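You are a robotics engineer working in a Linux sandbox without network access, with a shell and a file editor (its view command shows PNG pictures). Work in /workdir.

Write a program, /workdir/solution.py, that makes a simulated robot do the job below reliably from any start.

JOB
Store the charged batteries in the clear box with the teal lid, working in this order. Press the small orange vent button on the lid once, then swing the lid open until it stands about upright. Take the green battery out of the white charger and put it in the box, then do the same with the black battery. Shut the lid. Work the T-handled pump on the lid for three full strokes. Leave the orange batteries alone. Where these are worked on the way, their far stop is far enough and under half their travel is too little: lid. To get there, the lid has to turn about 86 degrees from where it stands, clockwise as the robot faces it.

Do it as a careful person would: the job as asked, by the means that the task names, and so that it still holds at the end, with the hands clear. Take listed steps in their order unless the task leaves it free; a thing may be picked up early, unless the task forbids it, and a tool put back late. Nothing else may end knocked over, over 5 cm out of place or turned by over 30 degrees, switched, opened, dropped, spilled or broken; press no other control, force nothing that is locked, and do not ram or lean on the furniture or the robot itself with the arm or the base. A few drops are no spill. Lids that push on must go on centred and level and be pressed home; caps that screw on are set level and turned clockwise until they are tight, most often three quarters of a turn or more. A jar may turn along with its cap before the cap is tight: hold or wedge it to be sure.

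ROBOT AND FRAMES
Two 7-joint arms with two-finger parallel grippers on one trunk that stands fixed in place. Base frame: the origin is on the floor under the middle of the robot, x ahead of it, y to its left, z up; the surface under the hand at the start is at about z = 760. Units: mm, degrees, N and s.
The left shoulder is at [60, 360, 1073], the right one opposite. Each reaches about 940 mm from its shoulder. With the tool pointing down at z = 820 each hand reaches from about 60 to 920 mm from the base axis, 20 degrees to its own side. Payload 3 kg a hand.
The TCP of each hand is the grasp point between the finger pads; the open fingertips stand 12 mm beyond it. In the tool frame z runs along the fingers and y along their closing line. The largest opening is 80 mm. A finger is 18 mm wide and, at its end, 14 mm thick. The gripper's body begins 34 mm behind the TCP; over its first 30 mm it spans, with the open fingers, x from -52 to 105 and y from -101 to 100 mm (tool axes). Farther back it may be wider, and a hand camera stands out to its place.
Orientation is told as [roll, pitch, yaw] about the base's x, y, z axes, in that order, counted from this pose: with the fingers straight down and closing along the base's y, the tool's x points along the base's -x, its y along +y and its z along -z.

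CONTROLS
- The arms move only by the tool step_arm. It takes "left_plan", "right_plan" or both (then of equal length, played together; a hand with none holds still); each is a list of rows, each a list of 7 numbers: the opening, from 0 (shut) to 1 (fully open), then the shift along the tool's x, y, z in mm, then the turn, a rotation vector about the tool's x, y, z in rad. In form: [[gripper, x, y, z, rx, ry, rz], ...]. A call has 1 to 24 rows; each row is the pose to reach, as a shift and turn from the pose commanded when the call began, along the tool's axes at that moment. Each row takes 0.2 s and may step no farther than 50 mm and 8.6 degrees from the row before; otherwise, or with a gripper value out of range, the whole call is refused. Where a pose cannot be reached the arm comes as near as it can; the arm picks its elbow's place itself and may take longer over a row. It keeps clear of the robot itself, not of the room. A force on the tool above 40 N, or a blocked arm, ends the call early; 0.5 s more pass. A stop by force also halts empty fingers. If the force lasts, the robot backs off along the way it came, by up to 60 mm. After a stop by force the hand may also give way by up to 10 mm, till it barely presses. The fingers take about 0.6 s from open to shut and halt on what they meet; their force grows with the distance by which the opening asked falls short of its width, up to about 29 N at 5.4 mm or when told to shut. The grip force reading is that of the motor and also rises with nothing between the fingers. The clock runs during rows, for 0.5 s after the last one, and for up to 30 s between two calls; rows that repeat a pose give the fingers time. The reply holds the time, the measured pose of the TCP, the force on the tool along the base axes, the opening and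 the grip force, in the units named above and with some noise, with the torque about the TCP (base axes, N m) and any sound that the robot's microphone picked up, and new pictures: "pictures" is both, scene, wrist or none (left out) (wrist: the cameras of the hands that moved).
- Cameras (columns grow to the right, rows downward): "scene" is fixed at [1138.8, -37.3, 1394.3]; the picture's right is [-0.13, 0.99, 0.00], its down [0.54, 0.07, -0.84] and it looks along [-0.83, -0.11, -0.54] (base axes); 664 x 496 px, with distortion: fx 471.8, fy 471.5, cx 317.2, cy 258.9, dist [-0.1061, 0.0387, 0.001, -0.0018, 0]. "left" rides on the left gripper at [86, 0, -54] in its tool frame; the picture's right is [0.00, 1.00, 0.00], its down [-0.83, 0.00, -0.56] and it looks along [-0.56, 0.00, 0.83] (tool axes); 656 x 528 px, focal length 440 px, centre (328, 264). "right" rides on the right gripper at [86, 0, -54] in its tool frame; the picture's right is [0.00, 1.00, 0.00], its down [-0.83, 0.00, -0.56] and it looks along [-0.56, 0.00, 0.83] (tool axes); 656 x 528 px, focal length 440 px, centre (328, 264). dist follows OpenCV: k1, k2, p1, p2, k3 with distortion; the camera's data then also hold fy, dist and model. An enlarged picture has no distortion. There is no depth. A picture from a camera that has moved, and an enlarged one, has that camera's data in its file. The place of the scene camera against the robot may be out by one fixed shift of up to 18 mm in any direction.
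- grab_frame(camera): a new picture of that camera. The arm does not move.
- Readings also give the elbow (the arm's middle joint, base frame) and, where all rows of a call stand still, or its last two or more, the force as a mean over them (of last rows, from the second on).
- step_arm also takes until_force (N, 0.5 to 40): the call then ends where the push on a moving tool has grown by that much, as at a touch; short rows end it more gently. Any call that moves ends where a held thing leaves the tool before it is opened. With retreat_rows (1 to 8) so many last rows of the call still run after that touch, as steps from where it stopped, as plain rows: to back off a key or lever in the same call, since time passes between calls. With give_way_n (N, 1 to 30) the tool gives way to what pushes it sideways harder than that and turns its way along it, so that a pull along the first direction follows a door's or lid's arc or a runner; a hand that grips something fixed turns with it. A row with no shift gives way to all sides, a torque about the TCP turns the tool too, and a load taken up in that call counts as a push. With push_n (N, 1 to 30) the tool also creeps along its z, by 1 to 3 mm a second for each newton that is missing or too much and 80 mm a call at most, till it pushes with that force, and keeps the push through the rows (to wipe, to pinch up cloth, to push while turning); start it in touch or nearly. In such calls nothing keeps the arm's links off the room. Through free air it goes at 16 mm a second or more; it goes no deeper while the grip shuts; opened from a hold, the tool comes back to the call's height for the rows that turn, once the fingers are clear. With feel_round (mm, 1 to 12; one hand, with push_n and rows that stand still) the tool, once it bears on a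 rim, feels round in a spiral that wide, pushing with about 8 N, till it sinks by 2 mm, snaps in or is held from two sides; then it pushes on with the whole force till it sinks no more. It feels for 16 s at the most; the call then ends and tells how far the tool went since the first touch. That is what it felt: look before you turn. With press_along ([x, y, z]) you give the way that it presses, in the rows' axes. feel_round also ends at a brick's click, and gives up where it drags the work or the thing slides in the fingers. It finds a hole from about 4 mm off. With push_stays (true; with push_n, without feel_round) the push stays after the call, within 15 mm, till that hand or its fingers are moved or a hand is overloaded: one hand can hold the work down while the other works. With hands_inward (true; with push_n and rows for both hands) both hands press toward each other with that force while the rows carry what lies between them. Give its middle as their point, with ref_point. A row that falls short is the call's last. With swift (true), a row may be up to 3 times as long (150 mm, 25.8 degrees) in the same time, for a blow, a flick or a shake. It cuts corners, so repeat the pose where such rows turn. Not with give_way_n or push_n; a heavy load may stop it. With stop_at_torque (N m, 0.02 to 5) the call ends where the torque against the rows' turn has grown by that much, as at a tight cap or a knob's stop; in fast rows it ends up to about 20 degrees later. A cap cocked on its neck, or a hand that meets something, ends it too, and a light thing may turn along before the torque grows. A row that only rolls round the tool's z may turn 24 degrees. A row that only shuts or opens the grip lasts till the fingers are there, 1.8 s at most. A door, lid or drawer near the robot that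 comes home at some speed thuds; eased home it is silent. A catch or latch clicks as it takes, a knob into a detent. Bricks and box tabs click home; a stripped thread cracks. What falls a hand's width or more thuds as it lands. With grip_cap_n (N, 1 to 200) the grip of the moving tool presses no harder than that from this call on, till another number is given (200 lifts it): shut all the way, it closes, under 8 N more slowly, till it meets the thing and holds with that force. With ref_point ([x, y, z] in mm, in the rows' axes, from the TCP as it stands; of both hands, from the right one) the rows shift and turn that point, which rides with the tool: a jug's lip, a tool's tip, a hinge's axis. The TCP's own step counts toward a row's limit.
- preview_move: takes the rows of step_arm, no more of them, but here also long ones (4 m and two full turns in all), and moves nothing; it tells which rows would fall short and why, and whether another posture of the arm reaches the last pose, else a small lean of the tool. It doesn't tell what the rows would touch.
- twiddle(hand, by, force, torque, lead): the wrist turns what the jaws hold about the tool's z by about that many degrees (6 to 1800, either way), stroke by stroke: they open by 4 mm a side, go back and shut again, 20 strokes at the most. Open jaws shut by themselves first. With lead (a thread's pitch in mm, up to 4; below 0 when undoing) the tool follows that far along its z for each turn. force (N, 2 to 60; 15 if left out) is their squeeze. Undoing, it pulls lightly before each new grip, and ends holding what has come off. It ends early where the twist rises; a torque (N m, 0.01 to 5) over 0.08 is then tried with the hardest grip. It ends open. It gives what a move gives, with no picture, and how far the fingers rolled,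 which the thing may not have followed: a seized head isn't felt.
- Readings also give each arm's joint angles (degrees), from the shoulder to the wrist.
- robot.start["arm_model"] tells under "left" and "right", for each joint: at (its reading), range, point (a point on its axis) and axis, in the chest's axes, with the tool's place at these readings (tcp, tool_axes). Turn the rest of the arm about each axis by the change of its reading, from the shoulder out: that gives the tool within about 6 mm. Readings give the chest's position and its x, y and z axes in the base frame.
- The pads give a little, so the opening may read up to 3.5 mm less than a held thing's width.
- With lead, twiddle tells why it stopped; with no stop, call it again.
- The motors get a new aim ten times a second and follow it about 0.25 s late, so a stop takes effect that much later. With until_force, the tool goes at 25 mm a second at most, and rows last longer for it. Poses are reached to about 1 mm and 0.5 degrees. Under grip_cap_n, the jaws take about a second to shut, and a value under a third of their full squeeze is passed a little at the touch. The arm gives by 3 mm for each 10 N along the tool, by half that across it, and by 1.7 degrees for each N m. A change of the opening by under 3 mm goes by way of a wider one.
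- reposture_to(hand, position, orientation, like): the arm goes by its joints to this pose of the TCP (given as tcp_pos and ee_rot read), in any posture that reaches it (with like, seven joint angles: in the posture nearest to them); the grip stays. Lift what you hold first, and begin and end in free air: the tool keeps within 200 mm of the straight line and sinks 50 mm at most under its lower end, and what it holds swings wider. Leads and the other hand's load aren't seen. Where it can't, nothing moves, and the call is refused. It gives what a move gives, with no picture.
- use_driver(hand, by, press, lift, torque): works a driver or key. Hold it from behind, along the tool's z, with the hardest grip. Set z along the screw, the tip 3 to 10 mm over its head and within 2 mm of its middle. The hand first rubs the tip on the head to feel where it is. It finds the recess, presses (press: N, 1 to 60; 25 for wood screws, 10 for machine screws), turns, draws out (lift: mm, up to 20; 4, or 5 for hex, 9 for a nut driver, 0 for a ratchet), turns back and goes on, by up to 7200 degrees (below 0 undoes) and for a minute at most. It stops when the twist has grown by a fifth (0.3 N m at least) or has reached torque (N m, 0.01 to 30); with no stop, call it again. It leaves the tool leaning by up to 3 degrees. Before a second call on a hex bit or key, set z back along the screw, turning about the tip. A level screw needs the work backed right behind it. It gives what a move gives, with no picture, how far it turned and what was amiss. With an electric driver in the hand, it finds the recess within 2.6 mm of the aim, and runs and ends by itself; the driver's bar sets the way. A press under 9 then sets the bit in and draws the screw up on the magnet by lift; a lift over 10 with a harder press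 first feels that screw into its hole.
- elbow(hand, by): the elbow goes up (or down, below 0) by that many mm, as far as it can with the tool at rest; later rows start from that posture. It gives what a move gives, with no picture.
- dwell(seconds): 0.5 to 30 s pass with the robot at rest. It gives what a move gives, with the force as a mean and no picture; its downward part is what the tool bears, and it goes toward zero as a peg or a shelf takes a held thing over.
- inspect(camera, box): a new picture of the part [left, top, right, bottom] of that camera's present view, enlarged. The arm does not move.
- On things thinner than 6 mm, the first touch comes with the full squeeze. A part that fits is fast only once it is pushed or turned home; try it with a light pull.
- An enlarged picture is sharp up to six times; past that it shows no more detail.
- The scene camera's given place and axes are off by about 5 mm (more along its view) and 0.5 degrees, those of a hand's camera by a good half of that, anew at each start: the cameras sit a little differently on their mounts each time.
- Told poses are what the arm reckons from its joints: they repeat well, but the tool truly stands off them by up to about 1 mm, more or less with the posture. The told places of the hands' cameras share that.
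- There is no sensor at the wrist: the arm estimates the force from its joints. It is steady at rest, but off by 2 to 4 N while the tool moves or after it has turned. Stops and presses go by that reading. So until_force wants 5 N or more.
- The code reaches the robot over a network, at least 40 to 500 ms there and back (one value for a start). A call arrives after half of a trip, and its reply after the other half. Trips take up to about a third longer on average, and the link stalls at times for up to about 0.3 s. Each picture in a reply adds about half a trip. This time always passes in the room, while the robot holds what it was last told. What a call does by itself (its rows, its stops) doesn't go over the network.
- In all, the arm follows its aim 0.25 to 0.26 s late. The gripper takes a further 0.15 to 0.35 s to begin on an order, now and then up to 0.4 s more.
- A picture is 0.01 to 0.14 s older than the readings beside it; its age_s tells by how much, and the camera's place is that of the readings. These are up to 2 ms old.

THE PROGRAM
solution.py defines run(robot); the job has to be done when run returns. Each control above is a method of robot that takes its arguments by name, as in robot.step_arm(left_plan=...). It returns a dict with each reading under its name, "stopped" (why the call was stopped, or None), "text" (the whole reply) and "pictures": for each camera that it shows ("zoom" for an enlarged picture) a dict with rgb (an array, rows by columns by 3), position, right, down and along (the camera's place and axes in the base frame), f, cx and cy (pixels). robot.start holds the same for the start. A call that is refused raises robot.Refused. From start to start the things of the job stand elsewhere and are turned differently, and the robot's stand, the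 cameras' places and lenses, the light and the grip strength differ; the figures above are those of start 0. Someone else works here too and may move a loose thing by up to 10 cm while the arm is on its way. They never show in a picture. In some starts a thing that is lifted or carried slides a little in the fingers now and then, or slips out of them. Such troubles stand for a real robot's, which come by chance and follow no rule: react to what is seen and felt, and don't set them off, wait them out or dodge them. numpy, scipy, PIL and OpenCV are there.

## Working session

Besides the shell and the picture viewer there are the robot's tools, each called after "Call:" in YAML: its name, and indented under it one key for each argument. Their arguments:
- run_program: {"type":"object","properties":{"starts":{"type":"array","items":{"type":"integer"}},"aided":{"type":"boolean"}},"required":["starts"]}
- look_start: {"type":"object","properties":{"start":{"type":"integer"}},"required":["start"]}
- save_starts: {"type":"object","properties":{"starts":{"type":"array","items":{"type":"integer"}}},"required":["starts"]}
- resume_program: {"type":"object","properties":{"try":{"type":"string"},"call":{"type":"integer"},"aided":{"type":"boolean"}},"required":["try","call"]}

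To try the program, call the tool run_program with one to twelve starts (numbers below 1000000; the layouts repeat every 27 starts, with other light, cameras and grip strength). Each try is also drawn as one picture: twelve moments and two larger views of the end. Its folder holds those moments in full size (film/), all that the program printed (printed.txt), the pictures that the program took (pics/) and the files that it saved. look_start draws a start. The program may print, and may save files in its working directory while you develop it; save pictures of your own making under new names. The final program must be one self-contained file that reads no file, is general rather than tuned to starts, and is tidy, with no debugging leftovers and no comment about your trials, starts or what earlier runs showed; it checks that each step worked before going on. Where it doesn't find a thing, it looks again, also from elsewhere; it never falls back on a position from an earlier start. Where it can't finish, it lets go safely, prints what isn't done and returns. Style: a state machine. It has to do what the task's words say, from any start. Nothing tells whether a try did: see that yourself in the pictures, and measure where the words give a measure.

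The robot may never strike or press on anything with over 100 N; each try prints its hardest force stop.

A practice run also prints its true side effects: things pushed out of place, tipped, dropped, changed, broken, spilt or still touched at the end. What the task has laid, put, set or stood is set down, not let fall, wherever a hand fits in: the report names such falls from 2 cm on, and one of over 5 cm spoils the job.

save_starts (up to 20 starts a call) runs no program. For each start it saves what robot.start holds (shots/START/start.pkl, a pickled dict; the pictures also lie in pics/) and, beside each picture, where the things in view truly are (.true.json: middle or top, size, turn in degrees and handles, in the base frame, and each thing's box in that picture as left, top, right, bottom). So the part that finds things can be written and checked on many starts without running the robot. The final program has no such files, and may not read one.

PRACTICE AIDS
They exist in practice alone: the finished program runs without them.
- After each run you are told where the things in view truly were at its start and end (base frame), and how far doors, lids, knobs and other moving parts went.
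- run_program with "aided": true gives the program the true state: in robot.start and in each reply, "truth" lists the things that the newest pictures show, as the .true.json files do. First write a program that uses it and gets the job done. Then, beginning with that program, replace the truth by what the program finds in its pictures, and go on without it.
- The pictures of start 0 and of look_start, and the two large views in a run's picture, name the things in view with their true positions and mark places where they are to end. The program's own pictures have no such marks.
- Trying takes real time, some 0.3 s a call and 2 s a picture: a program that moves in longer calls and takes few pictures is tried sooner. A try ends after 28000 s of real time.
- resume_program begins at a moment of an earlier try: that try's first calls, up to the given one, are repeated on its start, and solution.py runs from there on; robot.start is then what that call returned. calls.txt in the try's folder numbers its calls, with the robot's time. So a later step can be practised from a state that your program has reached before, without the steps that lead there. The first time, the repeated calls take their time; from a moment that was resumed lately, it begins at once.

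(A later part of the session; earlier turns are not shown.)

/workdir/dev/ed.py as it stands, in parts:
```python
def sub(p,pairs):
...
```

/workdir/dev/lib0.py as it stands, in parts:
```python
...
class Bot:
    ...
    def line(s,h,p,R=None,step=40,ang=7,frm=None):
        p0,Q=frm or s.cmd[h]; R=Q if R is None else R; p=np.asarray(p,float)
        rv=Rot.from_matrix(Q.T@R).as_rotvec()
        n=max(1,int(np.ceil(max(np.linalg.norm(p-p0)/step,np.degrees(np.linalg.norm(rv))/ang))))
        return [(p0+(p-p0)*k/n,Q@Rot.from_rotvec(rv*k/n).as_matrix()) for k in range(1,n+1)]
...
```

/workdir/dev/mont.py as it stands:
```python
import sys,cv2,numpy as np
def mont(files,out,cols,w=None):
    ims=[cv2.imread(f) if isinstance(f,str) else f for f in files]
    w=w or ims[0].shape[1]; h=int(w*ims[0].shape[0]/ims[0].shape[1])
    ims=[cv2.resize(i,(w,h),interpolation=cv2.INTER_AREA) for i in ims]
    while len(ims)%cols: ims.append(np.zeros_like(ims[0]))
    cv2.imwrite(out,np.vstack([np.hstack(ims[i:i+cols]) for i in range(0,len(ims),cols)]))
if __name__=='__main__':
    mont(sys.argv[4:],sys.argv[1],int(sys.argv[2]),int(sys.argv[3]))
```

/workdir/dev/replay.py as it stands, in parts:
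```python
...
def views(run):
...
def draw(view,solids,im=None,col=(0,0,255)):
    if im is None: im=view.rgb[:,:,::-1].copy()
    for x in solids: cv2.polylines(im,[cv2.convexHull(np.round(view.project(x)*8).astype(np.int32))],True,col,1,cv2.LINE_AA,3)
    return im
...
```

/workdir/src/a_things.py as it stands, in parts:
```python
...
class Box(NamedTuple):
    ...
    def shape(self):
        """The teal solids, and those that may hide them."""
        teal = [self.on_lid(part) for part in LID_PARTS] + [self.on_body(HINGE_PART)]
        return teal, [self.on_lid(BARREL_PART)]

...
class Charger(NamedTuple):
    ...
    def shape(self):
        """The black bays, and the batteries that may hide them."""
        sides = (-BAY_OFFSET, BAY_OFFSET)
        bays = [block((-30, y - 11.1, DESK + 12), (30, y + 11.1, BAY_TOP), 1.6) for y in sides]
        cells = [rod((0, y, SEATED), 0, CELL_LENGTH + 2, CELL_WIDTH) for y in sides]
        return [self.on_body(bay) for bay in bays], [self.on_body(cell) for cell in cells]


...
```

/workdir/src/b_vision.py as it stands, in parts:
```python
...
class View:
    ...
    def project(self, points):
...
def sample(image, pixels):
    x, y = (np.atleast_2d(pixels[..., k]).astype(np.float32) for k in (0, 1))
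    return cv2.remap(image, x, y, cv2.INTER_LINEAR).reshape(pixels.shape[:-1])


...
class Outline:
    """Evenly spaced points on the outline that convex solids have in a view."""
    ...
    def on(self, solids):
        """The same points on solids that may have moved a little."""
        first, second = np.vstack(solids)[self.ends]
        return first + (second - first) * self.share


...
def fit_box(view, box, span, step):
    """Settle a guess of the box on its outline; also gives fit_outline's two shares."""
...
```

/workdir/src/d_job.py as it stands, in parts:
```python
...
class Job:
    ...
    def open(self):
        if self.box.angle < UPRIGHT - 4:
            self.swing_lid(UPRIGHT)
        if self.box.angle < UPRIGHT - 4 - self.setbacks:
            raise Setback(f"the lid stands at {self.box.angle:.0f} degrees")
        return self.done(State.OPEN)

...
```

```bash
cd /workdir && cat src/d_job.py
```

```text
# --------------------------------------------------------------------------
# The job
# --------------------------------------------------------------------------

class State(enum.Enum):
    PREPARE = enum.auto()
    LOCATE = enum.auto()
    VENT = enum.auto()
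    OPEN = enum.auto()
    SEEK = enum.auto()
    FETCH = enum.auto()
    STOW = enum.auto()
    SHUT = enum.auto()
    PUMP = enum.auto()
    RECOVER = enum.auto()
    LET_GO = enum.auto()
    FINISH = enum.auto()
    END = enum.auto()


class Step(NamedTuple):
    words: str
    state: State
    colour: str = ""


STEPS = (Step("press the vent button", State.VENT),
         Step("open the lid", State.OPEN),
         Step("put the green battery in the box", State.FETCH, "green"),
         Step("put the black battery in the box", State.FETCH, "black"),
         Step("shut the lid", State.SHUT),
         Step("work the pump for three strokes", State.PUMP))


def tip_depth(lean):
    """How far the lowest corner of the fingertips lies under the TCP."""
    return FINGERTIP * np.cos(np.radians(lean)) + 9 * abs(np.sin(np.radians(lean)))


class Job:
    """The state machine. Each state is the method of its name, and gives the next state."""

    PATIENCE = 6              # setbacks that are borne in one step

    def __init__(self, robot):
        self.robot = robot
        self.hands = [Hand(robot, "left"), Hand(robot, "right")]
        self.hand = self.hands[0]     # the one that is, or last was, at work
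        self.steps = list(STEPS)      # those still to do
        self.setbacks = 0
        self.strokes = 0
        self.box = self.charger = None
        self.cell = None              # where the present step's battery was last seen
        self.load = 0.0               # its width between the fingers while it is held
        self.lost_at = None           # where it last left the fingers

    def run(self):
        state = State.PREPARE
        while state is not State.END:
            try:
                state = getattr(self, state.name.lower())()
            except (Setback, self.robot.Refused) as trouble:
                print(f"{state.name}: {trouble}")
                state = self.after_setback(state)
        undone = "; ".join(step.words for step in self.steps)
        print(f"Not done: {undone}." if undone else "The job is done.")

    def after_setback(self, state):
        self.setbacks += 1
        if self.setbacks <= self.PATIENCE:
            return State.RECOVER
        return {State.LET_GO: State.FINISH, State.FINISH: State.END}.get(state, State.LET_GO)

    def resume(self):
        """The state in which the first open step goes on."""
        if not self.steps:
            return State.FINISH
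        step = self.steps[0]
        if step.state is State.PUMP and self.box.angle > AJAR:
            return State.SHUT
        if not step.colour:
            return step.state
        if self.load:
            return State.STOW
        if self.box.angle < UPRIGHT - 12:
            return State.OPEN
        return State.SEEK if self.cell is None else State.FETCH

    def done(self, state):
        """Tick off the first open step, if it is the one that begins in this state."""
        if self.steps[0].state is state:
            print(f"Done: {self.steps.pop(0).words}.")
            self.setbacks, self.cell, self.lost_at = 0, None, None
        return self.resume()

    # ---- states ----

    def prepare(self):
        for hand in self.hands:
            hand.move([at_height(hand.pose, ALOFT) - (60, 0, 0, 0, 0), hand.parking])
        return State.LOCATE

    def locate(self):
        angles = (0, 30, 60, UPRIGHT) if len(self.steps) < len(STEPS) else (0,)
        results = []
        for view in self.outlooks([]):
            results.append(search_box(view, angles))
            self.charger = search_charger(view) or self.charger
            if results[-1][0] > 0.55:
                break
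        score, box = max(results, key=lambda result: result[0])
        if score < 0.35:
            raise Setback("the box is not to be seen")
        self.box = box
        return self.resume()

    def vent(self):
        opener = self.plan(self.swing_choices(UPRIGHT), WIDE).hand
        near, press = self.approach(self.vent_choices, self.sight_box, 0, [opener])
        before = self.box.on_lid(BUTTON)
        touched = self.hand.sink(press[2] - 10, force=16)
        clicked = "click" in self.hand.sounds
        on_button = touched and abs(self.hand.pose[2] - press[2]) < 4
        if clicked:
            self.done(State.VENT)
        self.hand.move([near])
        self.sight_box(self.hand.look())
        if not clicked and not (on_button and apart(before, self.box.on_lid(BUTTON)) < 12):
            raise Setback("the fingers missed the button")
        return self.done(State.VENT)

    def open(self):
        if self.box.angle < UPRIGHT - 4:
            self.swing_lid(UPRIGHT)
        if self.box.angle < UPRIGHT - 4 - self.setbacks:
            raise Setback(f"the lid stands at {self.box.angle:.0f} degrees")
        return self.done(State.OPEN)

    def seek(self):
        spots = [self.lost_at, self.charger and self.charger.on_body((0, 0, DESK)), self.box.middle]
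        for view in self.outlooks([spot for spot in spots if spot is not None]):
            self.cell = self.find_cell(view)
            if self.cell is not None:
                return self.done(State.FETCH) if self.box.holds(self.cell.place) else State.FETCH
        raise Setback("the battery is not to be seen")

    def fetch(self):
        near, grasp = self.approach(self.grasp_choices, self.sight_cell, 40)
        across = abs(wrap(2 * (grasp[3] - self.cell.heading))) < 90
        width = CELL_WIDTH if across else CELL_LENGTH

        # In a bay the fingertips have to land on its walls, close beside the battery.
        self.hand.set_opening(width + (7 if self.cell.seated else 22))
        touched = self.hand.sink(grasp[2] - 8, force=6)
        if not touched or self.hand.pose[2] > grasp[2] + (2.5 if self.cell.seated else 25):
            raise Setback("the fingers did not come down beside the battery")
        self.hand.set_opening(0)
        self.load = width
        self.hand.move([raised(self.hand.pose, 15)], step=3)
        if not self.hand.grips(width):
            raise Setback("the battery is not between the fingers")
        self.hand.move([near], step=CARRY_STEP)
        return State.STOW

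    def stow(self):
        near, low = self.approach(self.stow_choices, self.sight_box, 0)
        self.hand.move([at_height(low, RIM + 40)], step=12)
        self.hand.sink(low[2])
        if not self.hand.grips(self.load) or self.hand.pose[2] > low[2] + 6:
            raise Setback("the battery did not get down into the box")
        self.hand.set_opening(self.load + 12)
        self.load, self.cell, self.lost_at = 0.0, None, low[:3]
        self.hand.move([raised(near, 50)])
        view = self.hand.look()
        self.sight_box(view)
        cells = loose_cells(view, self.steps[0].colour, self.charger)
        stored = any(self.box.holds(cell.place) for cell in cells)
        return self.done(State.FETCH) if stored else State.SEEK

    def shut(self):
        if self.box.angle > AJAR:
            self.swing_lid(0)
        if self.box.angle > AJAR:
            raise Setback(f"the lid stands at {self.box.angle:.0f} degrees")
        return self.done(State.SHUT)

    def pump(self):
        near, bottom, top = self.approach(self.pump_choices, self.sight_box, 40)
        if self.hand.sink(bottom[2]):
            raise Setback("the fingers met something above the handle")
        self.hand.set_opening(0)
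        while self.strokes < STROKES:
            self.hand.glide([top], 12)
            reached = self.hand.reading("tcp_pos")[2]
            self.hand.glide([raised(bottom, -1)], 12)
            travel = reached - self.hand.reading("tcp_pos")[2]
            if not self.hand.grips(HANDLE_WIDTH) or travel < PUMP_TRAVEL - 3:
                raise Setback("the stroke was not a full one")
            self.strokes += 1
        self.hand.set_opening(40)
        self.hand.move([near])
        self.sight_box(self.hand.look())
        return self.done(State.PUMP)

    def recover(self):
        """Let go of all but a battery, draw back, and look afresh."""
        hand = self.hand
        if self.load and not hand.grips(self.load):
            self.load, self.lost_at = 0.0, hand.pose[:3]
        if not self.load:
            self.cell = None
            if hand.opening == 0:
                hand.set_opening(min(hand.reading("width") + 12, WIDE))
        if hand.pose[2] < HOVER:
            hand.move([raised(hand.pose, 40)], step=10)
            self.hover(self.box.middle, [hand])
        return State.LOCATE if self.steps else State.FINISH

    def let_go(self):
        """Set a held battery down where it came from, and free the fingers."""
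        if self.load and self.hand.grips(self.load):
            self.travel(self.plan(self.grasp_choices(), 0), 0)
            self.hand.sink(DESK)
        self.load = 0.0
        self.hand.set_opening(min(self.hand.reading("width") + 12, WIDE))
        self.hand.move([raised(self.hand.pose, 40)], step=10)
        return State.FINISH

    def finish(self):
        self.park()
        return State.END

    # ---- the ways in which each piece of work can be done ----

    def over(self, pose, height):
        """The pose from which a hand looks and comes down; it is higher after setbacks."""
        return at_height(pose, height + 25 * (self.setbacks % 3))

    def vent_choices(self):
        choices = []
        for aside, lean in itertools.product((-20, 0, 30, 60, 90), (-18, -8)):
            press = pose_at(self.box.on_lid(BUTTON), self.box.heading + aside, lean)
            press = raised(press, tip_depth(lean))
            choices.append((abs(aside) / 100, [self.over(press, DESK + 215), press]))
        return choices

    def swing_choices(self, goal):
        angles = np.linspace(self.box.angle, goal, int(abs(goal - self.box.angle) / 6) + 2)
        choices = []
        for shut_lean, open_lean in itertools.product((-20, -10, 0), (0, 10, 20)):
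            arc = [pose_at(self.box._replace(angle=angle).on_lid(TAB), self.box.heading,
                           np.interp(angle, (0, UPRIGHT), (shut_lean, open_lean)))
                   for angle in angles]
            first, last = (self.over(end, max(end[2] + 60, DESK + 205)) for end in (arc[0], arc[-1]))
            choices.append((abs(shut_lean + 20) / 100 + abs(open_lean - 10) / 100, [first, *arc, last]))
        return choices

    def grasp_choices(self):
        cell = self.cell
        floor = BAY_TOP if cell.seated else cell.place[2] - CELL_WIDTH / 2
        dislikes = {0: 0} if cell.seated else {0: 0, -25: 3, 25: 3, 90: 5}
        choices = []
        leans = range(-32, 33, 4) if cell.seated else range(-45, 46, 15)
        for aside, flip, lean in itertools.product(dislikes, (0, 180), leans):
            grasp = pose_at(cell.place, cell.heading + aside + flip, lean)
            grasp = at_height(grasp, floor + tip_depth(lean))
            choices.append((dislikes[aside] + (lean / 20) ** 2, [self.over(grasp, RIM + 45), grasp]))
        return choices

    def stow_choices(self):
        """The batteries go side by side, as low as the palm over the rim lets them."""
        side = 14 if self.steps[0].colour == "green" else -14
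        choices = []
        for aside, ahead, lean in itertools.product((-50, -25, 0, 25, 50), (10, 22, 35), (0, -10, -20)):
            place = MIDDLE + (ahead, 0, 0) + turn("z", aside) @ (0, side, 0)
            low = pose_at(self.box.on_body(place), self.box.heading + aside, lean)
            low = at_height(low, RIM - PALM - lean / 6)
            choices.append((abs(aside) / 25 - lean / 20, [self.over(low, RIM + 105), low]))
        return choices

    def pump_choices(self):
        choices = []
        for aside in (-90, 90):
            bottom = raised(pose_at(self.box.on_body(HANDLE), self.box.heading + aside, 0), GROOVE)
            choices.append((0, [self.over(bottom, DESK + 255), bottom, raised(bottom, PUMP_TRAVEL)]))
        return choices

    # ---- moves that the states share ----

    def planner(self, opening):
        return Planner(self.box, self.charger, self.load or opening, bool(self.load))

    def plan(self, choices, opening, hands=None):
        hands = [self.hand] if self.load else hands or self.hands
        return self.planner(opening).best(hands, choices)

    def travel(self, route, opening):
        if route.hand is not self.hand:
            self.park()
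            self.hand = route.hand
        if route.gated:
            self.withdraw()
            self.hand.reposture(GATE, route.joints)
        self.hand.opening = opening
        self.hand.move(route.way[1:], step=CARRY_STEP if self.load else FREE_STEP)

    def withdraw(self):
        """Bring the hand that is at work up to the gate."""
        hand = self.hand
        if hand.pose[2] < ALOFT - 10:
            choices = [(0, [pose_at(GATE[:3], facing, 0)]) for facing in (hand.pose[3], GATE[3])]
            self.travel(self.planner(hand.opening).best([hand], choices, sways=()), hand.opening)

    def park(self):
        hand = self.hand
        if not hand.parked:
            self.withdraw()
            hand.reposture(hand.parking, hand.arm.postures(hand.parking, [0])[0])

    def hover(self, spot, hands):
        """Bring a hand's camera high over a spot."""
        choices = [(0, [pose_at((*spot[:2], height), facing, 15)])
                   for facing in range(0, 360, 30) for height in (HOVER - 60, HOVER)]
        opening = 0 if self.load else WIDE
        self.travel(self.plan(choices, opening, hands), opening)

    def approach(self, choices, sight, opening, hands=None):
        """Go over a thing and look, until it is where the plan has it. Gives the work's poses."""
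        for _ in range(5):
            route = self.plan(choices(), opening, hands)
            self.travel(route, opening)
            sight(self.hand.look())
            work = np.array(choices()[route.choice][1])
            work[:, 3] += 360 * round((self.hand.pose[3] - work[0, 3]) / 360)
            if strides(self.hand.pose, work[0], 8, 5) < 1:
                self.hand.move(work[:1])
                return work
        raise Setback("the thing does not stay where it was seen")

    def swing_lid(self, goal):
        """Pinch the tab lightly by its sides, so that it can pivot, and lead it round."""
        _, *arc, away = self.approach(lambda: self.swing_choices(goal), self.sight_box, 68)
        if self.hand.sink(arc[0][2]):
            raise Setback("the fingers met something above the tab")
        self.hand.set_opening(0, force=10)
        if not self.hand.grips(TAB_WIDTH):
            raise Setback("the tab is not between the fingers")
        self.hand.glide(arc[1:], min(4 * len(arc), 24))
        self.box = self.box._replace(angle=goal)
        self.hand.set_opening(WIDE)
        self.hand.move([away], step=25)
        self.sight_box(self.hand.look())

    # ---- looks that the states share ----

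    def outlooks(self, spots):
        """Views, each from elsewhere: the hand, the room, over these spots, and from afar."""
        if not self.hand.parked:
            yield self.hand.look()
        yield View(self.robot.grab_frame(camera="scene")["pictures"]["scene"])
        for spot in spots:
            self.hover(spot, self.hands)
            yield self.hand.look()
        for y in (0, 180, -180):
            pose = GATE + (-50, y, 0, 0, 10)
            opening = 0 if self.load else WIDE
            self.travel(self.plan([(0, [pose])], opening), opening)
            yield self.hand.look()

    def sight_box(self, view):
        box = track_box(view, self.box)
        if box is None:
            score, box = search_box(view, [self.box.angle], self.box)
            if score < 0.45:
                raise Setback("the box is not where it was")
        self.box = box

    def sight_cell(self, view):
        self.cell = self.find_cell(view)
        if self.cell is None or self.box.holds(self.cell.place):
            raise Setback("the battery is not where it was")

    def find_cell(self, view):
        """The present step's battery, in its bay or lying loose, if the view shows it."""
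        colour = self.steps[0].colour
        charger = self.charger and track_charger(view, self.charger) or search_charger(view)
        if charger is not None:
            self.charger = charger
            if colour in (seated := seated_cells(view, charger)):
                return seated[colour]
        if self.lost_at is None:
            return None
        cells = loose_cells(view, colour, self.charger)
        return min(cells, key=lambda cell: apart(cell.place, self.lost_at), default=None)


def run(robot):
    Job(robot).run()
```

```bash
cd /workdir && cat dev/replay.py dev/pr.sh dev/harness.py dev/build.sh dev/tv.py dev/ed.py; ls runs/007_start6 runs/007_start6/pics | head -60
```

```text
import sys,pickle,glob,time; sys.path.insert(0,'/workdir/dev')
exec(''.join(open('/workdir/src/'+f).read() for f in('a_things.py','b_vision.py','c_arm.py','d_job.py')))
from mont import mont
np.set_printoptions(suppress=True,precision=1,linewidth=200)
class Fake:
    def grab_frame(s,camera): return s.r
def views(run):
    "yields call number, camera, view (with .rgb), true box, true batteries"
    L=pickle.load(open(glob.glob(f'/workdir/runs/{run:03d}_*')[0]+'/log.pkl','rb')); f=Fake(); f.start=L[0][2]; H={h:Hand(f,h) for h in('left','right')}
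    for n,(name,kw,r) in enumerate(L):
        if 'left_tcp_pos' in r:
            for h in H.values(): h.reply=r; h.view=None
        if name!='grab_frame': continue
        c=kw['camera']; f.r=r; v=View(r['pictures'][c]) if c=='scene' else H[c].look(); v.rgb=r['pictures'][c]['rgb']; v.hand=H.get(c); v.pic=r['pictures'][c]
        T=r.get('truth') or []; l=[t for t in T if t['name']=='lid']; B=None
        if l:
            l=l[0]; u=np.subtract(l['handles'][0],l['pivot']); hd=np.degrees(np.arctan2(u[1],u[0]) if l['now']<30 else np.arctan2(l['axis'][0],-l['axis'][1])); B=Box(*l['pivot'][:2],hd,l['now'])
        yield n,c,v,B,[t for t in T if t['name']=='rechargeable battery']
def draw(view,solids,im=None,col=(0,0,255)):
    if im is None: im=view.rgb[:,:,::-1].copy()
    for x in solids: cv2.polylines(im,[cv2.convexHull(np.round(view.project(x)*8).astype(np.int32))],True,col,1,cv2.LINE_AA,3)
    return im
if __name__=='__main__':
    ims=[]
    for n,c,v,B,bats in views(int(sys.argv[1])):
        if len(sys.argv)>2 and str(n) not in sys.argv[2:]: continue
        im=v.rgb[:,:,::-1].copy()
        if B and c!='scene':
            vals,m,s=fit_outline(v,v.teal,lambda x:Box(*x).shape(),B,(6,6,4,.01),(14,8,4,3)); e=vals-B
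            print(n,c,'err uv',(np.r_[e[:2],0]@turn('z',B.heading))[:2],e[2:],round(m,2),round(s,2)); draw(v,Box(*vals).shape()[0],im)
        cv2.putText(im,str(n),(5,25),0,1,(0,0,255),2); ims.append(im)
    mont(ims,'/tmp/m.jpg',3 if len(ims)<10 else 5,656 if len(ims)<10 else 400)
# brief log of runs
cd /workdir/runs; for n in "$@"; do d=$(ls -d $(printf %03d $n)_*); echo "=== $d"; python3 - $d/printed.txt <<'P'
import sys,re
out=''
for l in open(sys.argv[1]):
    l=l.strip()
    if l.startswith('STATE'): out+='\n'+l[6:].upper()+':'
    elif l.startswith('#'):
        if re.search('heard|stopped|leant|short',l):
            m=re.match(r'(#\d+) t(\S+) .*?\[(.*?)\].* w (\S+) .*?\] (.*)',l)
            out+=f" {m[1]} z{m[3].split()[-1]} w{m[4]} "+re.sub(r'stopped in row.*changed by.*','touch',m[5])+';' if m else l
    elif l.startswith('best'):
        if '1270. ' not in l: out+=' >'+re.sub(r'\s+',' ',l.split('s ',1)[1])
    else: out+=' | '+re.sub(r'\s+',' ',re.sub(r'np.float64|array|place=|heading=|Cell|(?<=\.\d)\d+|\d\.\ds|sight_','',l))
print(out)
P
done


# ======== development harness ========
import pickle as _pickle, time as _time
class _Spy:
    def __init__(s,robot):
        s.r=robot; s.start=robot.start; s.Refused=robot.Refused; s.log=[('start',{},robot.start)]; s.hook=None; s.told=set()
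    def __getattr__(s,name):
        def call(**kw):
            if s.hook: kw=s.hook(name,kw) or kw
            r=getattr(s.r,name)(**kw); s.log.append((name,kw,r)); n=len(s.log)-1
            if name=='step_arm':
                h='left' if 'left_plan' in kw else 'right'
                print(f'  #{n} t{r["clock"]} {h[0]} n{len(kw[h+"_plan"])}',*[f'{k}={v}' for k,v in kw.items() if 'plan' not in k],r[h+'_tcp_pos'],r[h+'_ee_rot'],'F',r[h+'_ft_force'],'w',r[h+'_width'],r[h+'_gripper_force'],[int(q) for q in r[h+'_joint angles']],*[x[:90] for x in r['text'].split('\n') if not x.startswith(('left','right','clock','chest'))])
            elif name=='reposture_to':
                h=kw['hand']; print(f'  #{n} t{r["clock"]} repo {h[0]}',r[h+'_tcp_pos'],r[h+'_ee_rot'],[int(q) for q in kw['like']],[int(q) for q in r[h+'_joint angles']],*[x[:150] for x in r['text'].split('\n') if not x.startswith(('left','right','clock','chest'))])
            else:
                print(f'  #{n}',name,kw)
                for t in r.get('truth') or []:
                    if t['name']=='lid': print('      T lid',t['pivot'][:2],round(float(np.degrees(np.arctan2(t['axis'][0],-t['axis'][1]))),1),t['now'])
                    if t['name']=='pump handle' and t['now']>.5: print('      T pump',t['now'])
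                    if t['name'] in('rechargeable battery','battery charger') and str(t['centre']) not in s.told: s.told.add(str(t['centre'])); print('      T',t['name'][-7:],t['centre'],t['yaw'],t['tilt'])
            return r
        return call
def _trace(cls,name,show):
    f=getattr(cls,name)
    def g(self,*a,**k):
        t=_time.process_time()
        if show is None: print('STATE',name)
        r=f(self,*a,**k)
        if show: print(f'    {name} {_time.process_time()-t:.1f}s',show(self,r))
        return r
    setattr(cls,name,g)
np.set_printoptions(suppress=True,precision=1,linewidth=200)
for _s in State:
    if _s is not State.END: _trace(Job,_s.name.lower(),None)
_trace(Job,'sight_box',lambda j,r:np.array(j.box))
_trace(Job,'locate',lambda j,r:(np.array(j.box),np.array(j.charger)))
_trace(Job,'find_cell',lambda j,r:(r,np.array(j.charger)))
_trace(Planner,'best',lambda p,r:f'{r.hand.name} {r.work[0]} top {max(w[2] for w in r.way):.0f}')
def _setup(job,spy): pass
def run(robot):
    spy=_Spy(robot)
    try:
        job=Job(spy); _setup(job,spy); job.run()
    finally:
        _pickle.dump(spy.log,open('log.pkl','wb'))
#!/bin/bash
# build.sh [extra files...]
cd /workdir; (cat src/a_things.py; echo; cat src/b_vision.py src/c_arm.py src/d_job.py "$@") > solution.py; python3 -m py_compile solution.py; wc -l solution.py
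import truth,time,pickle,sys
exec(open('/workdir/src/a_things.py').read()+open('/workdir/src/b_vision.py').read())
np.set_printoptions(suppress=True,precision=1)
for s in truth.starts():
    st,T=truth.load(s); l=[t for t in T if t['name']=='lid'][0]; u=np.subtract(l['handles'][0],l['pivot']); B=Box(*l['pivot'][:2],np.degrees(np.arctan2(u[1],u[0])),0)
    c=np.mean([t['centre'] for t in T if t['name']=='rechargeable battery' and t['centre'][2]>780],0)
    out=f'{s:2d}'
    for cam in('scene','left','right'):
        p=st['pictures'][cam]; t0=time.time()
        if cam=='scene': v=View(p)
        else:
            R=np.diag([-1.,1,-1]); tcp=np.array(st[cam+'_tcp_pos']); m=calibrate(p,tcp,R); v=View(p,tcp+R@m.place,m.axes@R.T); out+=f' cal{m.match:.2f}'
        sc,b=search_box(v,[0]); ch=search_charger(v)
        out+=f' B{sc:.2f}'+(f' {apart(b.middle,B.middle):.1f} {wrap(b.heading-B.heading):.1f}' if sc>.3 else '')
        if ch: out+=f' C{np.array(ch[:2])-c[:2]-[1.2,0]} {ch.heading:.1f} '+''.join(k[0] for k in seated_cells(v,ch))
        out+=' L%d%d'%(len(loose_cells(v,'green',ch)),len(loose_cells(v,'black',ch)))+' |'
    print(out,f'{time.time()-t0:.1f}s')
def sub(p,pairs):
    p='/workdir/'+p; s=open(p).read()
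    for a,b in pairs:
        if isinstance(a,tuple):
            assert s.count(a[0])==1,(p,a,s.count(a[0])); i=s.index(a[0]); j=s.index(a[1],i) if a[1] else len(s); s=s[:i]+b+s[j:]
        else:
            assert s.count(a)==1,(p,a,s.count(a)); s=s.replace(a,b)
    open(p,'w').write(s)
runs/007_start6:
calls.txt
film
film.png
log.pkl
pics
printed.txt
solution.py

runs/007_start6/pics:
000_left.json
000_left.png
000_right.json
000_right.png
000_scene.json
000_scene.png
004_scene.json
004_scene.png
010_right.json
010_right.png
012_right.json
012_right.png
017_right.json
017_right.png
019_right.json
019_right.png
029_right.json
029_right.png
033_right.json
033_right.png
034_scene.json
034_scene.png
035_scene.json
035_scene.png
042_right.json
042_right.png
044_right.json
044_right.png
054_right.json
054_right.png
058_right.json
058_right.png
059_scene.json
059_scene.png
065_right.json
065_right.png
069_right.json
069_right.png
073_right.json
073_right.png
074_scene.json
074_scene.png
079_right.json
079_right.png
083_right.json
083_right.png
087_right.json
087_right.png
088_scene.json
088_scene.png
```

```bash
cd /workdir && python3 - <<'E'
import sys; sys.path.insert(0,'dev')
from ed import sub
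sub('dev/replay.py',[("glob.glob(f'/workdir/runs/{run:03d}_*')[0]","rundir(run)"),
("class Fake:","def rundir(run):\n    a=str(run).split('.'); return glob.glob(f'/workdir/runs/{int(a[0]):03d}_start'+(a[1] if len(a)>1 else '*'))[0]\nclass Fake:"),
("views(int(sys.argv[1]))","views(sys.argv[1])")])
sub('dev/pr.sh',[('for n in "$@"; do d=$(ls -d $(printf %03d $n)_*);','for d in $(for n in "$@"; do if [[ $n == *.* ]]; then echo $(printf %03d ${n%.*})_start${n#*.}; else ls -d $(printf %03d $n)_*; fi; done); do')])
E
bash dev/pr.sh 7.6
```

```text
=== 007_start6

PREPARE:
LOCATE: | T lid [521.0, 11.0] -14.5 -0.0 | T battery [790.0, -8.0, 786.0] -90.0 0 | T battery [790.0, -52.0, 786.0] -90.0 0 | locate (([533. , 12.7, 345.6, 0. ]), ([802.3, -29.1, 0.6]))
VENT: >right [704.5 -31.3 965. 345.6 -10. ] top 1270 >right [665.3 25.2 975. 345.6 -18. ] top 1270 | T lid [521.0, 11.0] -14.5 -0.0 | T charger [790.0, -30.0, 772.0] -90.0 0 | T battery [590.0, -180.0, 767.0] -90.0 0 | T battery [590.0, -210.0, 767.0] -90.0 0 | box [516.5 8.6 347.1 0. ] >right [648.4 24.7 975. 347.1 -18. ] top 975 | T lid [521.0, 11.0] -14.5 -0.0 | box [520. 12.1 345.4 0. ] #11 z876.3 w0.0 heard: click touch; | Done: press the vent button. | T lid [521.0, 11.0] -14.5 -0.0 | box [519.5 11.6 345.6 0. ]
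OPEN: >right [690.9 -32.5 965. 345.6 -10. ] top 975 | T lid [521.0, 11.0] -14.5 -0.0 | box [519.3 11.4 345.6 0. ] | T lid [517.0, 11.0] -14.5 88.4 | OPEN: the box is not where it was
RECOVER: >right [ 599.7 -9.2 1100. 360. 15. ] top 1131
LOCATE: | T lid [517.0, 11.0] -14.5 88.4 | T lid [517.0, 11.0] -14.5 88.4 | locate (([527.4, 15. , 345.7, 88.4]), ([802.3, -29.1, 0.5]))
OPEN: | Done: open the lid.
SEEK: | find_cell (None, ([802.3, -29.1, 0.5])) | T lid [517.0, 11.0] -14.5 88.4 | find_cell ((([802., -7., 786.]), (0.7), seated=True), ([802.3, -29. , 0.8]))
FETCH: >right [802. -7. 893. 360.8 12. ] top 1270 | T lid [517.0, 11.0] -14.5 88.4 | find_cell ((([788.3, -7.5, 786. ]), (0.1), seated=True), ([788.3, -29.5, 0.1])) >right [788.3 -7.5 893. 360.1 8. ] top 893 | T lid [517.0, 11.0] -14.5 88.4 | find_cell ((([788.9, -7.6, 786. ]), (0.1), seated=True), ([788.9, -29.6, 0.1])) #37 z794.6 w21.1 touch;
STOW: >right [632.6 2.6 953. 345.7 -20. ] top 953 | T lid [517.0, 11.0] -14.5 88.4 | T battery [628.0, 3.0, 944.0] -104.0 27 | STOW: the box is not where it was
RECOVER: >right [ 607.8 -5.5 1040. 330. 15. ] top 1040
LOCATE: | T lid [517.0, 11.0] -14.5 88.4 | T battery [608.0, -7.0, 1029.0] -120.0 7 | T lid [517.0, 11.0] -14.5 88.4 | T lid [517.0, 11.0] -14.5 88.4 | T battery [369.0, -1.0, 1260.0] 90.0 2 | locate (([517.9, 13.3, 345.3, 88.3]), ([802.2, -28.8, 0.6]))
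STOW: >right [623.1 0.1 978. 345.3 -20. ] top 1270 | T lid [517.0, 11.0] -14.5 88.4 | T battery [620.0, 0.0, 969.0] -105.0 27 | STOW: the box is not where it was
RECOVER: >right [ 598.2 -7.8 1040. 360. 15. ] top 1040
LOCATE: | T lid [517.0, 11.0] -14.5 88.4 | T battery [601.0, -9.0, 1030.0] -90.0 7 | T lid [517.0, 11.0] -14.5 88.4 | T lid [517.0, 11.0] -14.5 88.4 | T battery [369.0, 0.0, 1261.0] 90.0 3 | locate (([518.5, 12.8, 345.3, 88.4]), ([802.2, -28.8, 0.6]))
STOW: >right [ 623.6 -0.4 1003. 345.3 -20. ] top 1270 | T lid [517.0, 11.0] -14.5 88.4 | T battery [620.0, 0.0, 994.0] -106.0 27 | STOW: the box is not where it was
RECOVER: >right [ 598.7 -8.3 1040. 360. 15. ] top 1043
LOCATE: | T lid [517.0, 11.0] -14.5 88.4 | T battery [601.0, -10.0, 1031.0] -90.0 8 | T lid [517.0, 11.0] -14.5 88.4 | T lid [517.0, 11.0] -14.5 88.4 | locate (([518.2, 13.1, 345.3, 88.4]), ([802.2, -28.8, 0.6]))
STOW: >right [623.4 0. 953. 345.3 -20. ] top 1270 | T lid [517.0, 11.0] -14.5 88.4 | T battery [620.0, 0.0, 942.0] -105.0 28 | STOW: the box is not where it was
RECOVER: >right [ 598.5 -7.9 1040. 330. 15. ] top 1040
LOCATE: | T lid [517.0, 11.0] -14.5 88.4 | T battery [601.0, -11.0, 1028.0] -120.0 7 | T lid [517.0, 11.0] -14.5 88.4 | T lid [517.0, 11.0] -14.5 88.4 | T battery [369.0, 0.0, 1258.0] 90.0 2 | locate (([518.2, 12.9, 345.3, 88.4]), ([802.2, -28.8, 0.6]))
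STOW: >right [623.3 -0.2 978. 345.3 -20. ] top 1270 #85 z978.1 w0.0 heard: thud stopped in row 18 (right hand): the held thing left the tool; the commanded pose is now th; | STOW: stopped in row 18 (right hand): the held thing left the tool; the commanded pose is now the measured one
RECOVER: >right [ 598.4 -8.1 1040. 360. 15. ] top 1040
LOCATE: | T lid [517.0, 11.0] -14.5 88.4 | T battery [613.0, -6.0, 771.0] -116.0 180 | T lid [517.0, 11.0] -14.5 88.4 | T lid [517.0, 11.0] -14.5 88.4 | locate (([518.3, 12.9, 345.3, 88.5]), ([792.4, -28. , 0.3]))
SEEK: | find_cell (None, ([792.5, -28. , 0.3])) | T lid [517.0, 11.0] -14.5 88.4 | find_cell ((([631.3, -5.5, 766.8]), 157.3, seated=False), ([802. , -28.8, 0.7])) | Done: put the green battery in the box.
SEEK: | find_cell ((([792.6, -50.1, 786. ]), (0.5), seated=True), ([792.4, -28.1, 0.5]))
FETCH: >right [792.6 -50.1 893. 360.5 0. ] top 1270 | T lid [517.0, 11.0] -14.5 88.4 | find_cell (None, ([788.6, -29.1, 0.5])) | FETCH: the battery is not where it was
RECOVER: >right [ 598.6 -8.2 1100. 360. 15. ] top 1100
LOCATE: | T lid [517.0, 11.0] -14.5 88.4 | T lid [517.0, 11.0] -14.5 88.4 | locate (([528.7, 14.9, 345.3, 89. ]), ([802.2, -28.8, 0.6]))
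SEEK: | find_cell (None, ([802.2, -28.8, 0.6])) | T lid [517.0, 11.0] -14.5 88.4 | find_cell ((([802.4, -50.8, 786. ]), (0.8), seated=True), ([802.1, -28.8, 0.8]))
FETCH: >right [802.4 -50.8 918. 360.8 4. ] top 1100 | T lid [517.0, 11.0] -14.5 88.4 | find_cell ((([788.3, -51.3, 786. ]), (0.4), seated=True), ([788.2, -29.3, 0.4])) >right [788.3 -51.3 918. 360.4 0. ] top 918 | T lid [517.0, 11.0] -14.5 88.4 | find_cell ((([788.5, -51.5, 786. ]), (0.4), seated=True), ([788.4, -29.5, 0.4])) #109 z793.5 w20.0 touch;
STOW: >right [639.3 -28.7 978. 345.3 -20. ] top 978 | T lid [517.0, 11.0] -14.5 88.4 | T battery [638.0, -30.0, 969.0] -105.0 20 | T charger [789.0, -30.0, 772.0] -90.0 0 | STOW: the box is not where it was
RECOVER: >right [ 609. -6.2 1040. 360. 15. ] top 1040
LOCATE: | T lid [517.0, 11.0] -14.5 88.4 | T battery [613.0, -9.0, 1032.0] -89.0 15 | T lid [517.0, 11.0] -14.5 88.4 | T lid [517.0, 11.0] -14.5 88.4 | T battery [367.0, 0.0, 1262.0] 90.0 10 | locate (([517.7, 12.9, 345.3, 88.3]), ([801.5, -28.6, 0.4]))
STOW: >right [ 622.9 -27.8 1003. 320.3 -20. ] top 1270 | T lid [517.0, 11.0] -14.5 88.4 | T battery [622.0, -28.0, 995.0] -130.0 20 | box [516.2 11.2 344.3 87.7] | T lid [517.0, 11.0] -14.5 88.4 | T battery [613.0, -46.0, 771.0] -68.0 45 | box [516.4 11.1 344.3 88.6]
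SEEK: | find_cell (None, ([801.5, -28.6, 0.4])) | T lid [517.0, 11.0] -14.5 88.4 | find_cell (None, ([801.6, -28.6, 0.6])) >right [ 620.6 -31.3 1040. 300. 15. ] top 1053 | T lid [517.0, 11.0] -14.5 88.4 | find_cell ((([602.2, -47.8, 766.8]), 22.8, seated=False), ([788.1, -28.7, 0.1])) | Done: put the black battery in the box.
SHUT: >right [ 521.4 9.7 1090.9 344.3 -0.3] top 1100 | T lid [517.0, 11.0] -14.5 88.4 | SHUT: the box is not where it was
RECOVER: >right [ 596.3 -11.4 1100. 360. 15. ] top 1131
LOCATE: | T lid [517.0, 11.0] -14.5 88.4 | T lid [517.0, 11.0] -14.5 88.4 | locate (([528.7, 14.8, 345.3, 89.1]), ([801.5, -28.6, 0.4]))
SHUT: >right [ 532.4 13.8 1116. 345.3 -0.2] top 1116 | T lid [517.0, 11.0] -14.5 88.4 | SHUT: the box is not where it was
RECOVER:
LOCATE: | T lid [517.0, 11.0] -14.5 88.4 | locate (([528.7, 15. , 345.3, 89.1]), ([801.5, -28.6, 0.4]))
SHUT: >right [ 532.4 14.1 1141. 345.3 9.7] top 1141 | T lid [517.0, 11.0] -14.5 88.4 | SHUT: the box is not where it was
RECOVER:
LOCATE: | T lid [517.0, 11.0] -14.5 88.4 | locate (([528.9, 15.1, 345.1, 89.1]), ([801.5, -28.6, 0.4]))
SHUT: >right [ 532.5 14.1 1091. 345.1 9.7] top 1141 | T lid [517.0, 11.0] -14.5 88.4 | SHUT: the box is not where it was
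RECOVER: >right [ 609.1 -6.2 1100. 360. 15. ] top 1131
LOCATE: | T lid [517.0, 11.0] -14.5 88.4 | T lid [517.0, 11.0] -14.5 88.4 | locate (([529.4, 15.1, 345.1, 89.2]), ([801.5, -28.6, 0.4]))
SHUT: >right [ 532.7 14.2 1116. 345.1 9.7] top 1116 | T lid [517.0, 11.0] -14.5 88.4 | SHUT: the box is not where it was
RECOVER:
LOCATE: | T lid [517.0, 11.0] -14.5 88.4 | locate (([528.6, 14.9, 345.2, 89. ]), ([801.7, -28.5, 0.4]))
SHUT: >right [ 532.5 13.9 1141. 345.2 9.7] top 1141 | T lid [517.0, 11.0] -14.5 88.4 | SHUT: the box is not where it was
RECOVER:
LOCATE: | T lid [517.0, 11.0] -14.5 88.4 | locate (([528. , 14.8, 345.4, 88.9]), ([801.5, -28.6, 0.4]))
SHUT: >right [ 532.2 13.7 1091. 345.4 -0.2] top 1141 | T lid [517.0, 11.0] -14.5 88.4 | SHUT: the box is not where it was
LET_GO:
FINISH: | Not done: shut the lid; work the pump for three strokes.
```

```bash
cd /workdir && cat > dev/tm.py <<'E'
exec(open('/workdir/dev/replay.py').read().split("if __name__")[0])
ims=[]
for n,c,v,B,bats in views(sys.argv[1]):
    if str(n) not in sys.argv[2:]: continue
    im=v.rgb[:,:,::-1].copy(); t=cv2.cvtColor((v.teal*255).astype(np.uint8),cv2.COLOR_GRAY2BGR)
    if B: draw(v,B.shape()[0],t); print(n,fit_box(v,B,9,3))
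    cv2.putText(im,str(n),(5,25),0,1,(0,0,255),2); ims+=[im,t]
mont(ims,'/tmp/m.jpg',4,480)
E
python3 dev/tm.py 7.6 25 42 151 154 35 103; grep -n grab_frame runs/007_start6/printed.txt | awk '{print $2,$5}' | tr '\n' ' '
```

```text
25 (Box(x=np.float64(517.406706317457), y=np.float64(10.660832237756754), heading=np.float64(-15.548842899069982), angle=np.float64(89.18891508844774)), np.float64(0.6178571428571429), np.float64(0.875))
42 (Box(x=np.float64(514.2113823360907), y=np.float64(13.576075513932642), heading=np.float64(-14.196749016004283), angle=np.float64(84.26850555757119)), np.float64(0.44404332129963897), np.float64(0.39514978601997147))
151 (Box(x=np.float64(515.1355826195822), y=np.float64(11.1743681383034), heading=np.float64(-15.547266196211606), angle=np.float64(88.4135325215082)), np.float64(0.7065637065637066), np.float64(0.8222222222222222))
154 (Box(x=np.float64(514.3646732190215), y=np.float64(11.363043601703344), heading=np.float64(-14.921647554925), angle=np.float64(87.86493028521886)), np.float64(0.6099706744868035), np.float64(1.0))
#3 'scene'} #7 'right'} #9 'right'} #13 'right'} #15 'right'} #22 'right'} #25 'right'} #26 'scene'} #27 'scene'} #32 'right'} #34 'right'} #42 'right'} #45 'right'} #46 'scene'} #50 'right'} #53 'right'} #56 'right'} #57 'scene'} #61 'right'} #64 'right'} #67 'right'} #68 'scene'} #72 'right'} #75 'right'} #78 'right'} #79 'scene'} #83 'right'} #89 'right'} #90 'scene'} #93 'right'} #94 'scene'} #97 'right'} #100 'right'} #101 'scene'} #102 'scene'} #104 'right'} #106 'right'} #114 'right'} #117 'right'} #118 'scene'} #122 'right'} #125 'right'} #131 'right'} #132 'scene'} #134 'right'} #136 'right'} #139 'right'} #140 'scene'} #142 'right'} #143 'scene'} #145 'right'} #146 'scene'} #148 'right'} #151 'right'} #152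 'scene'} #154 'right'} #155 'scene'} #157 'right'} #158 'scene'} #160 'right'} 
```

View /tmp/m.jpg

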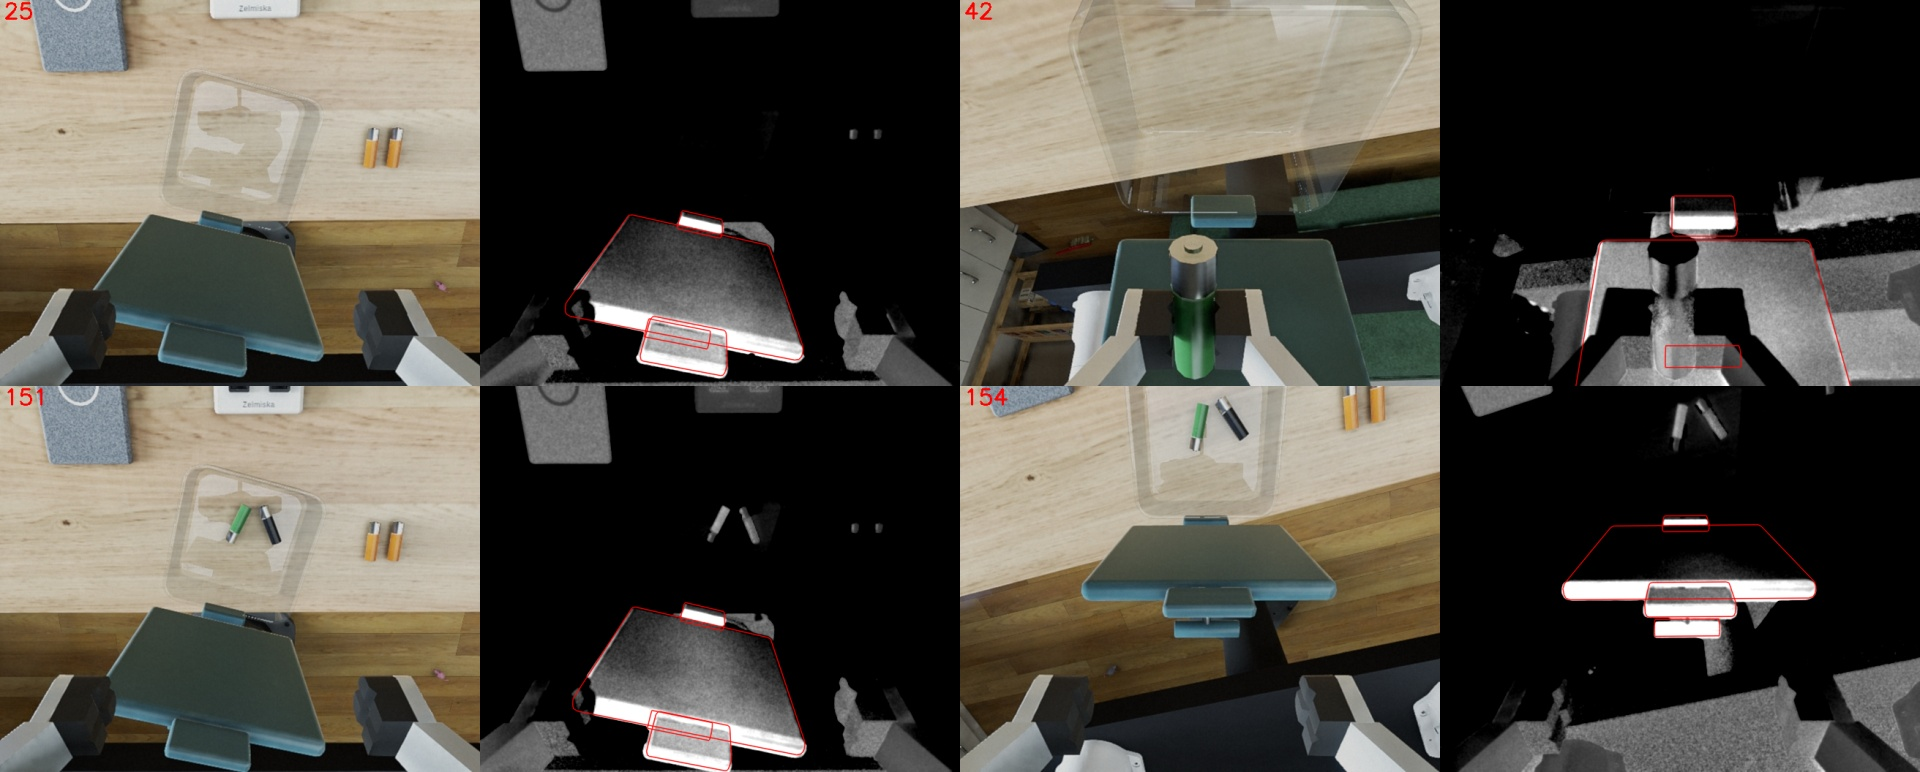

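```bash
cd /workdir && cat > dev/col.py <<'E'
exec(open('/workdir/dev/replay.py').read().split("if __name__")[0])
ims=[]
for run in sys.argv[1:]:
    P=np.full((500,500,3),255,np.uint8); Q=P.copy()
    for n,c,v,B,bats in views(run):
        if not B or c=='scene' or B.angle<45: continue
        o=Outline(v,*B.shape()); px=v.project(o.on(B.shape()[0]))
        for s,im in((-6,P),(6,Q)):
            p=px+s*o.normal; ok=sample(v.clear,p)>.9; p=np.round(p[ok]).astype(int)
            col=cv2.blur(v.rgb,(3,3))[p[:,1],p[:,0]].astype(float); lv=col.mean(1)+20
            for cc,l in zip(col,lv): cv2.circle(im,(int(250+450*(cc[1]-cc[0])/l),int(250-450*(cc[2]-cc[1])/l)),1,cc[::-1].tolist(),-1)
    for im in(P,Q):
        for k in range(-5,6): cv2.line(im,(250+45*k,245),(250+45*k,255),(0,0,255)); cv2.line(im,(245,250+45*k),(255,250+45*k),(0,0,255))
        cv2.putText(im,run,(5,25),0,1,(0,0,255),2); ims.append(im)
mont(ims,'/tmp/m.jpg',4,450)
E
python3 dev/col.py 6 7.1 7.6 7.11; python3 dev/mont.py /tmp/s.jpg 5 380 $(for i in $(seq 0 19); do ls shots/$i/pics/*scene.png; done)
```

```text
Traceback (most recent call last):
  File "/workdir/dev/col.py", line 9, in <module>
    p=px+s*o.normal; ok=sample(v.clear,p)>.9; p=np.round(p[ok]).astype(int)
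                        ~~~~~~^^^^^^^^^^^
  File "<string>", line 235, in sample
cv2.error: OpenCV(4.12.0) /io/opencv/modules/imgproc/src/imgwarp.cpp:1703: error: (-215:Assertion failed) !_map1.empty() in function 'remap'
```

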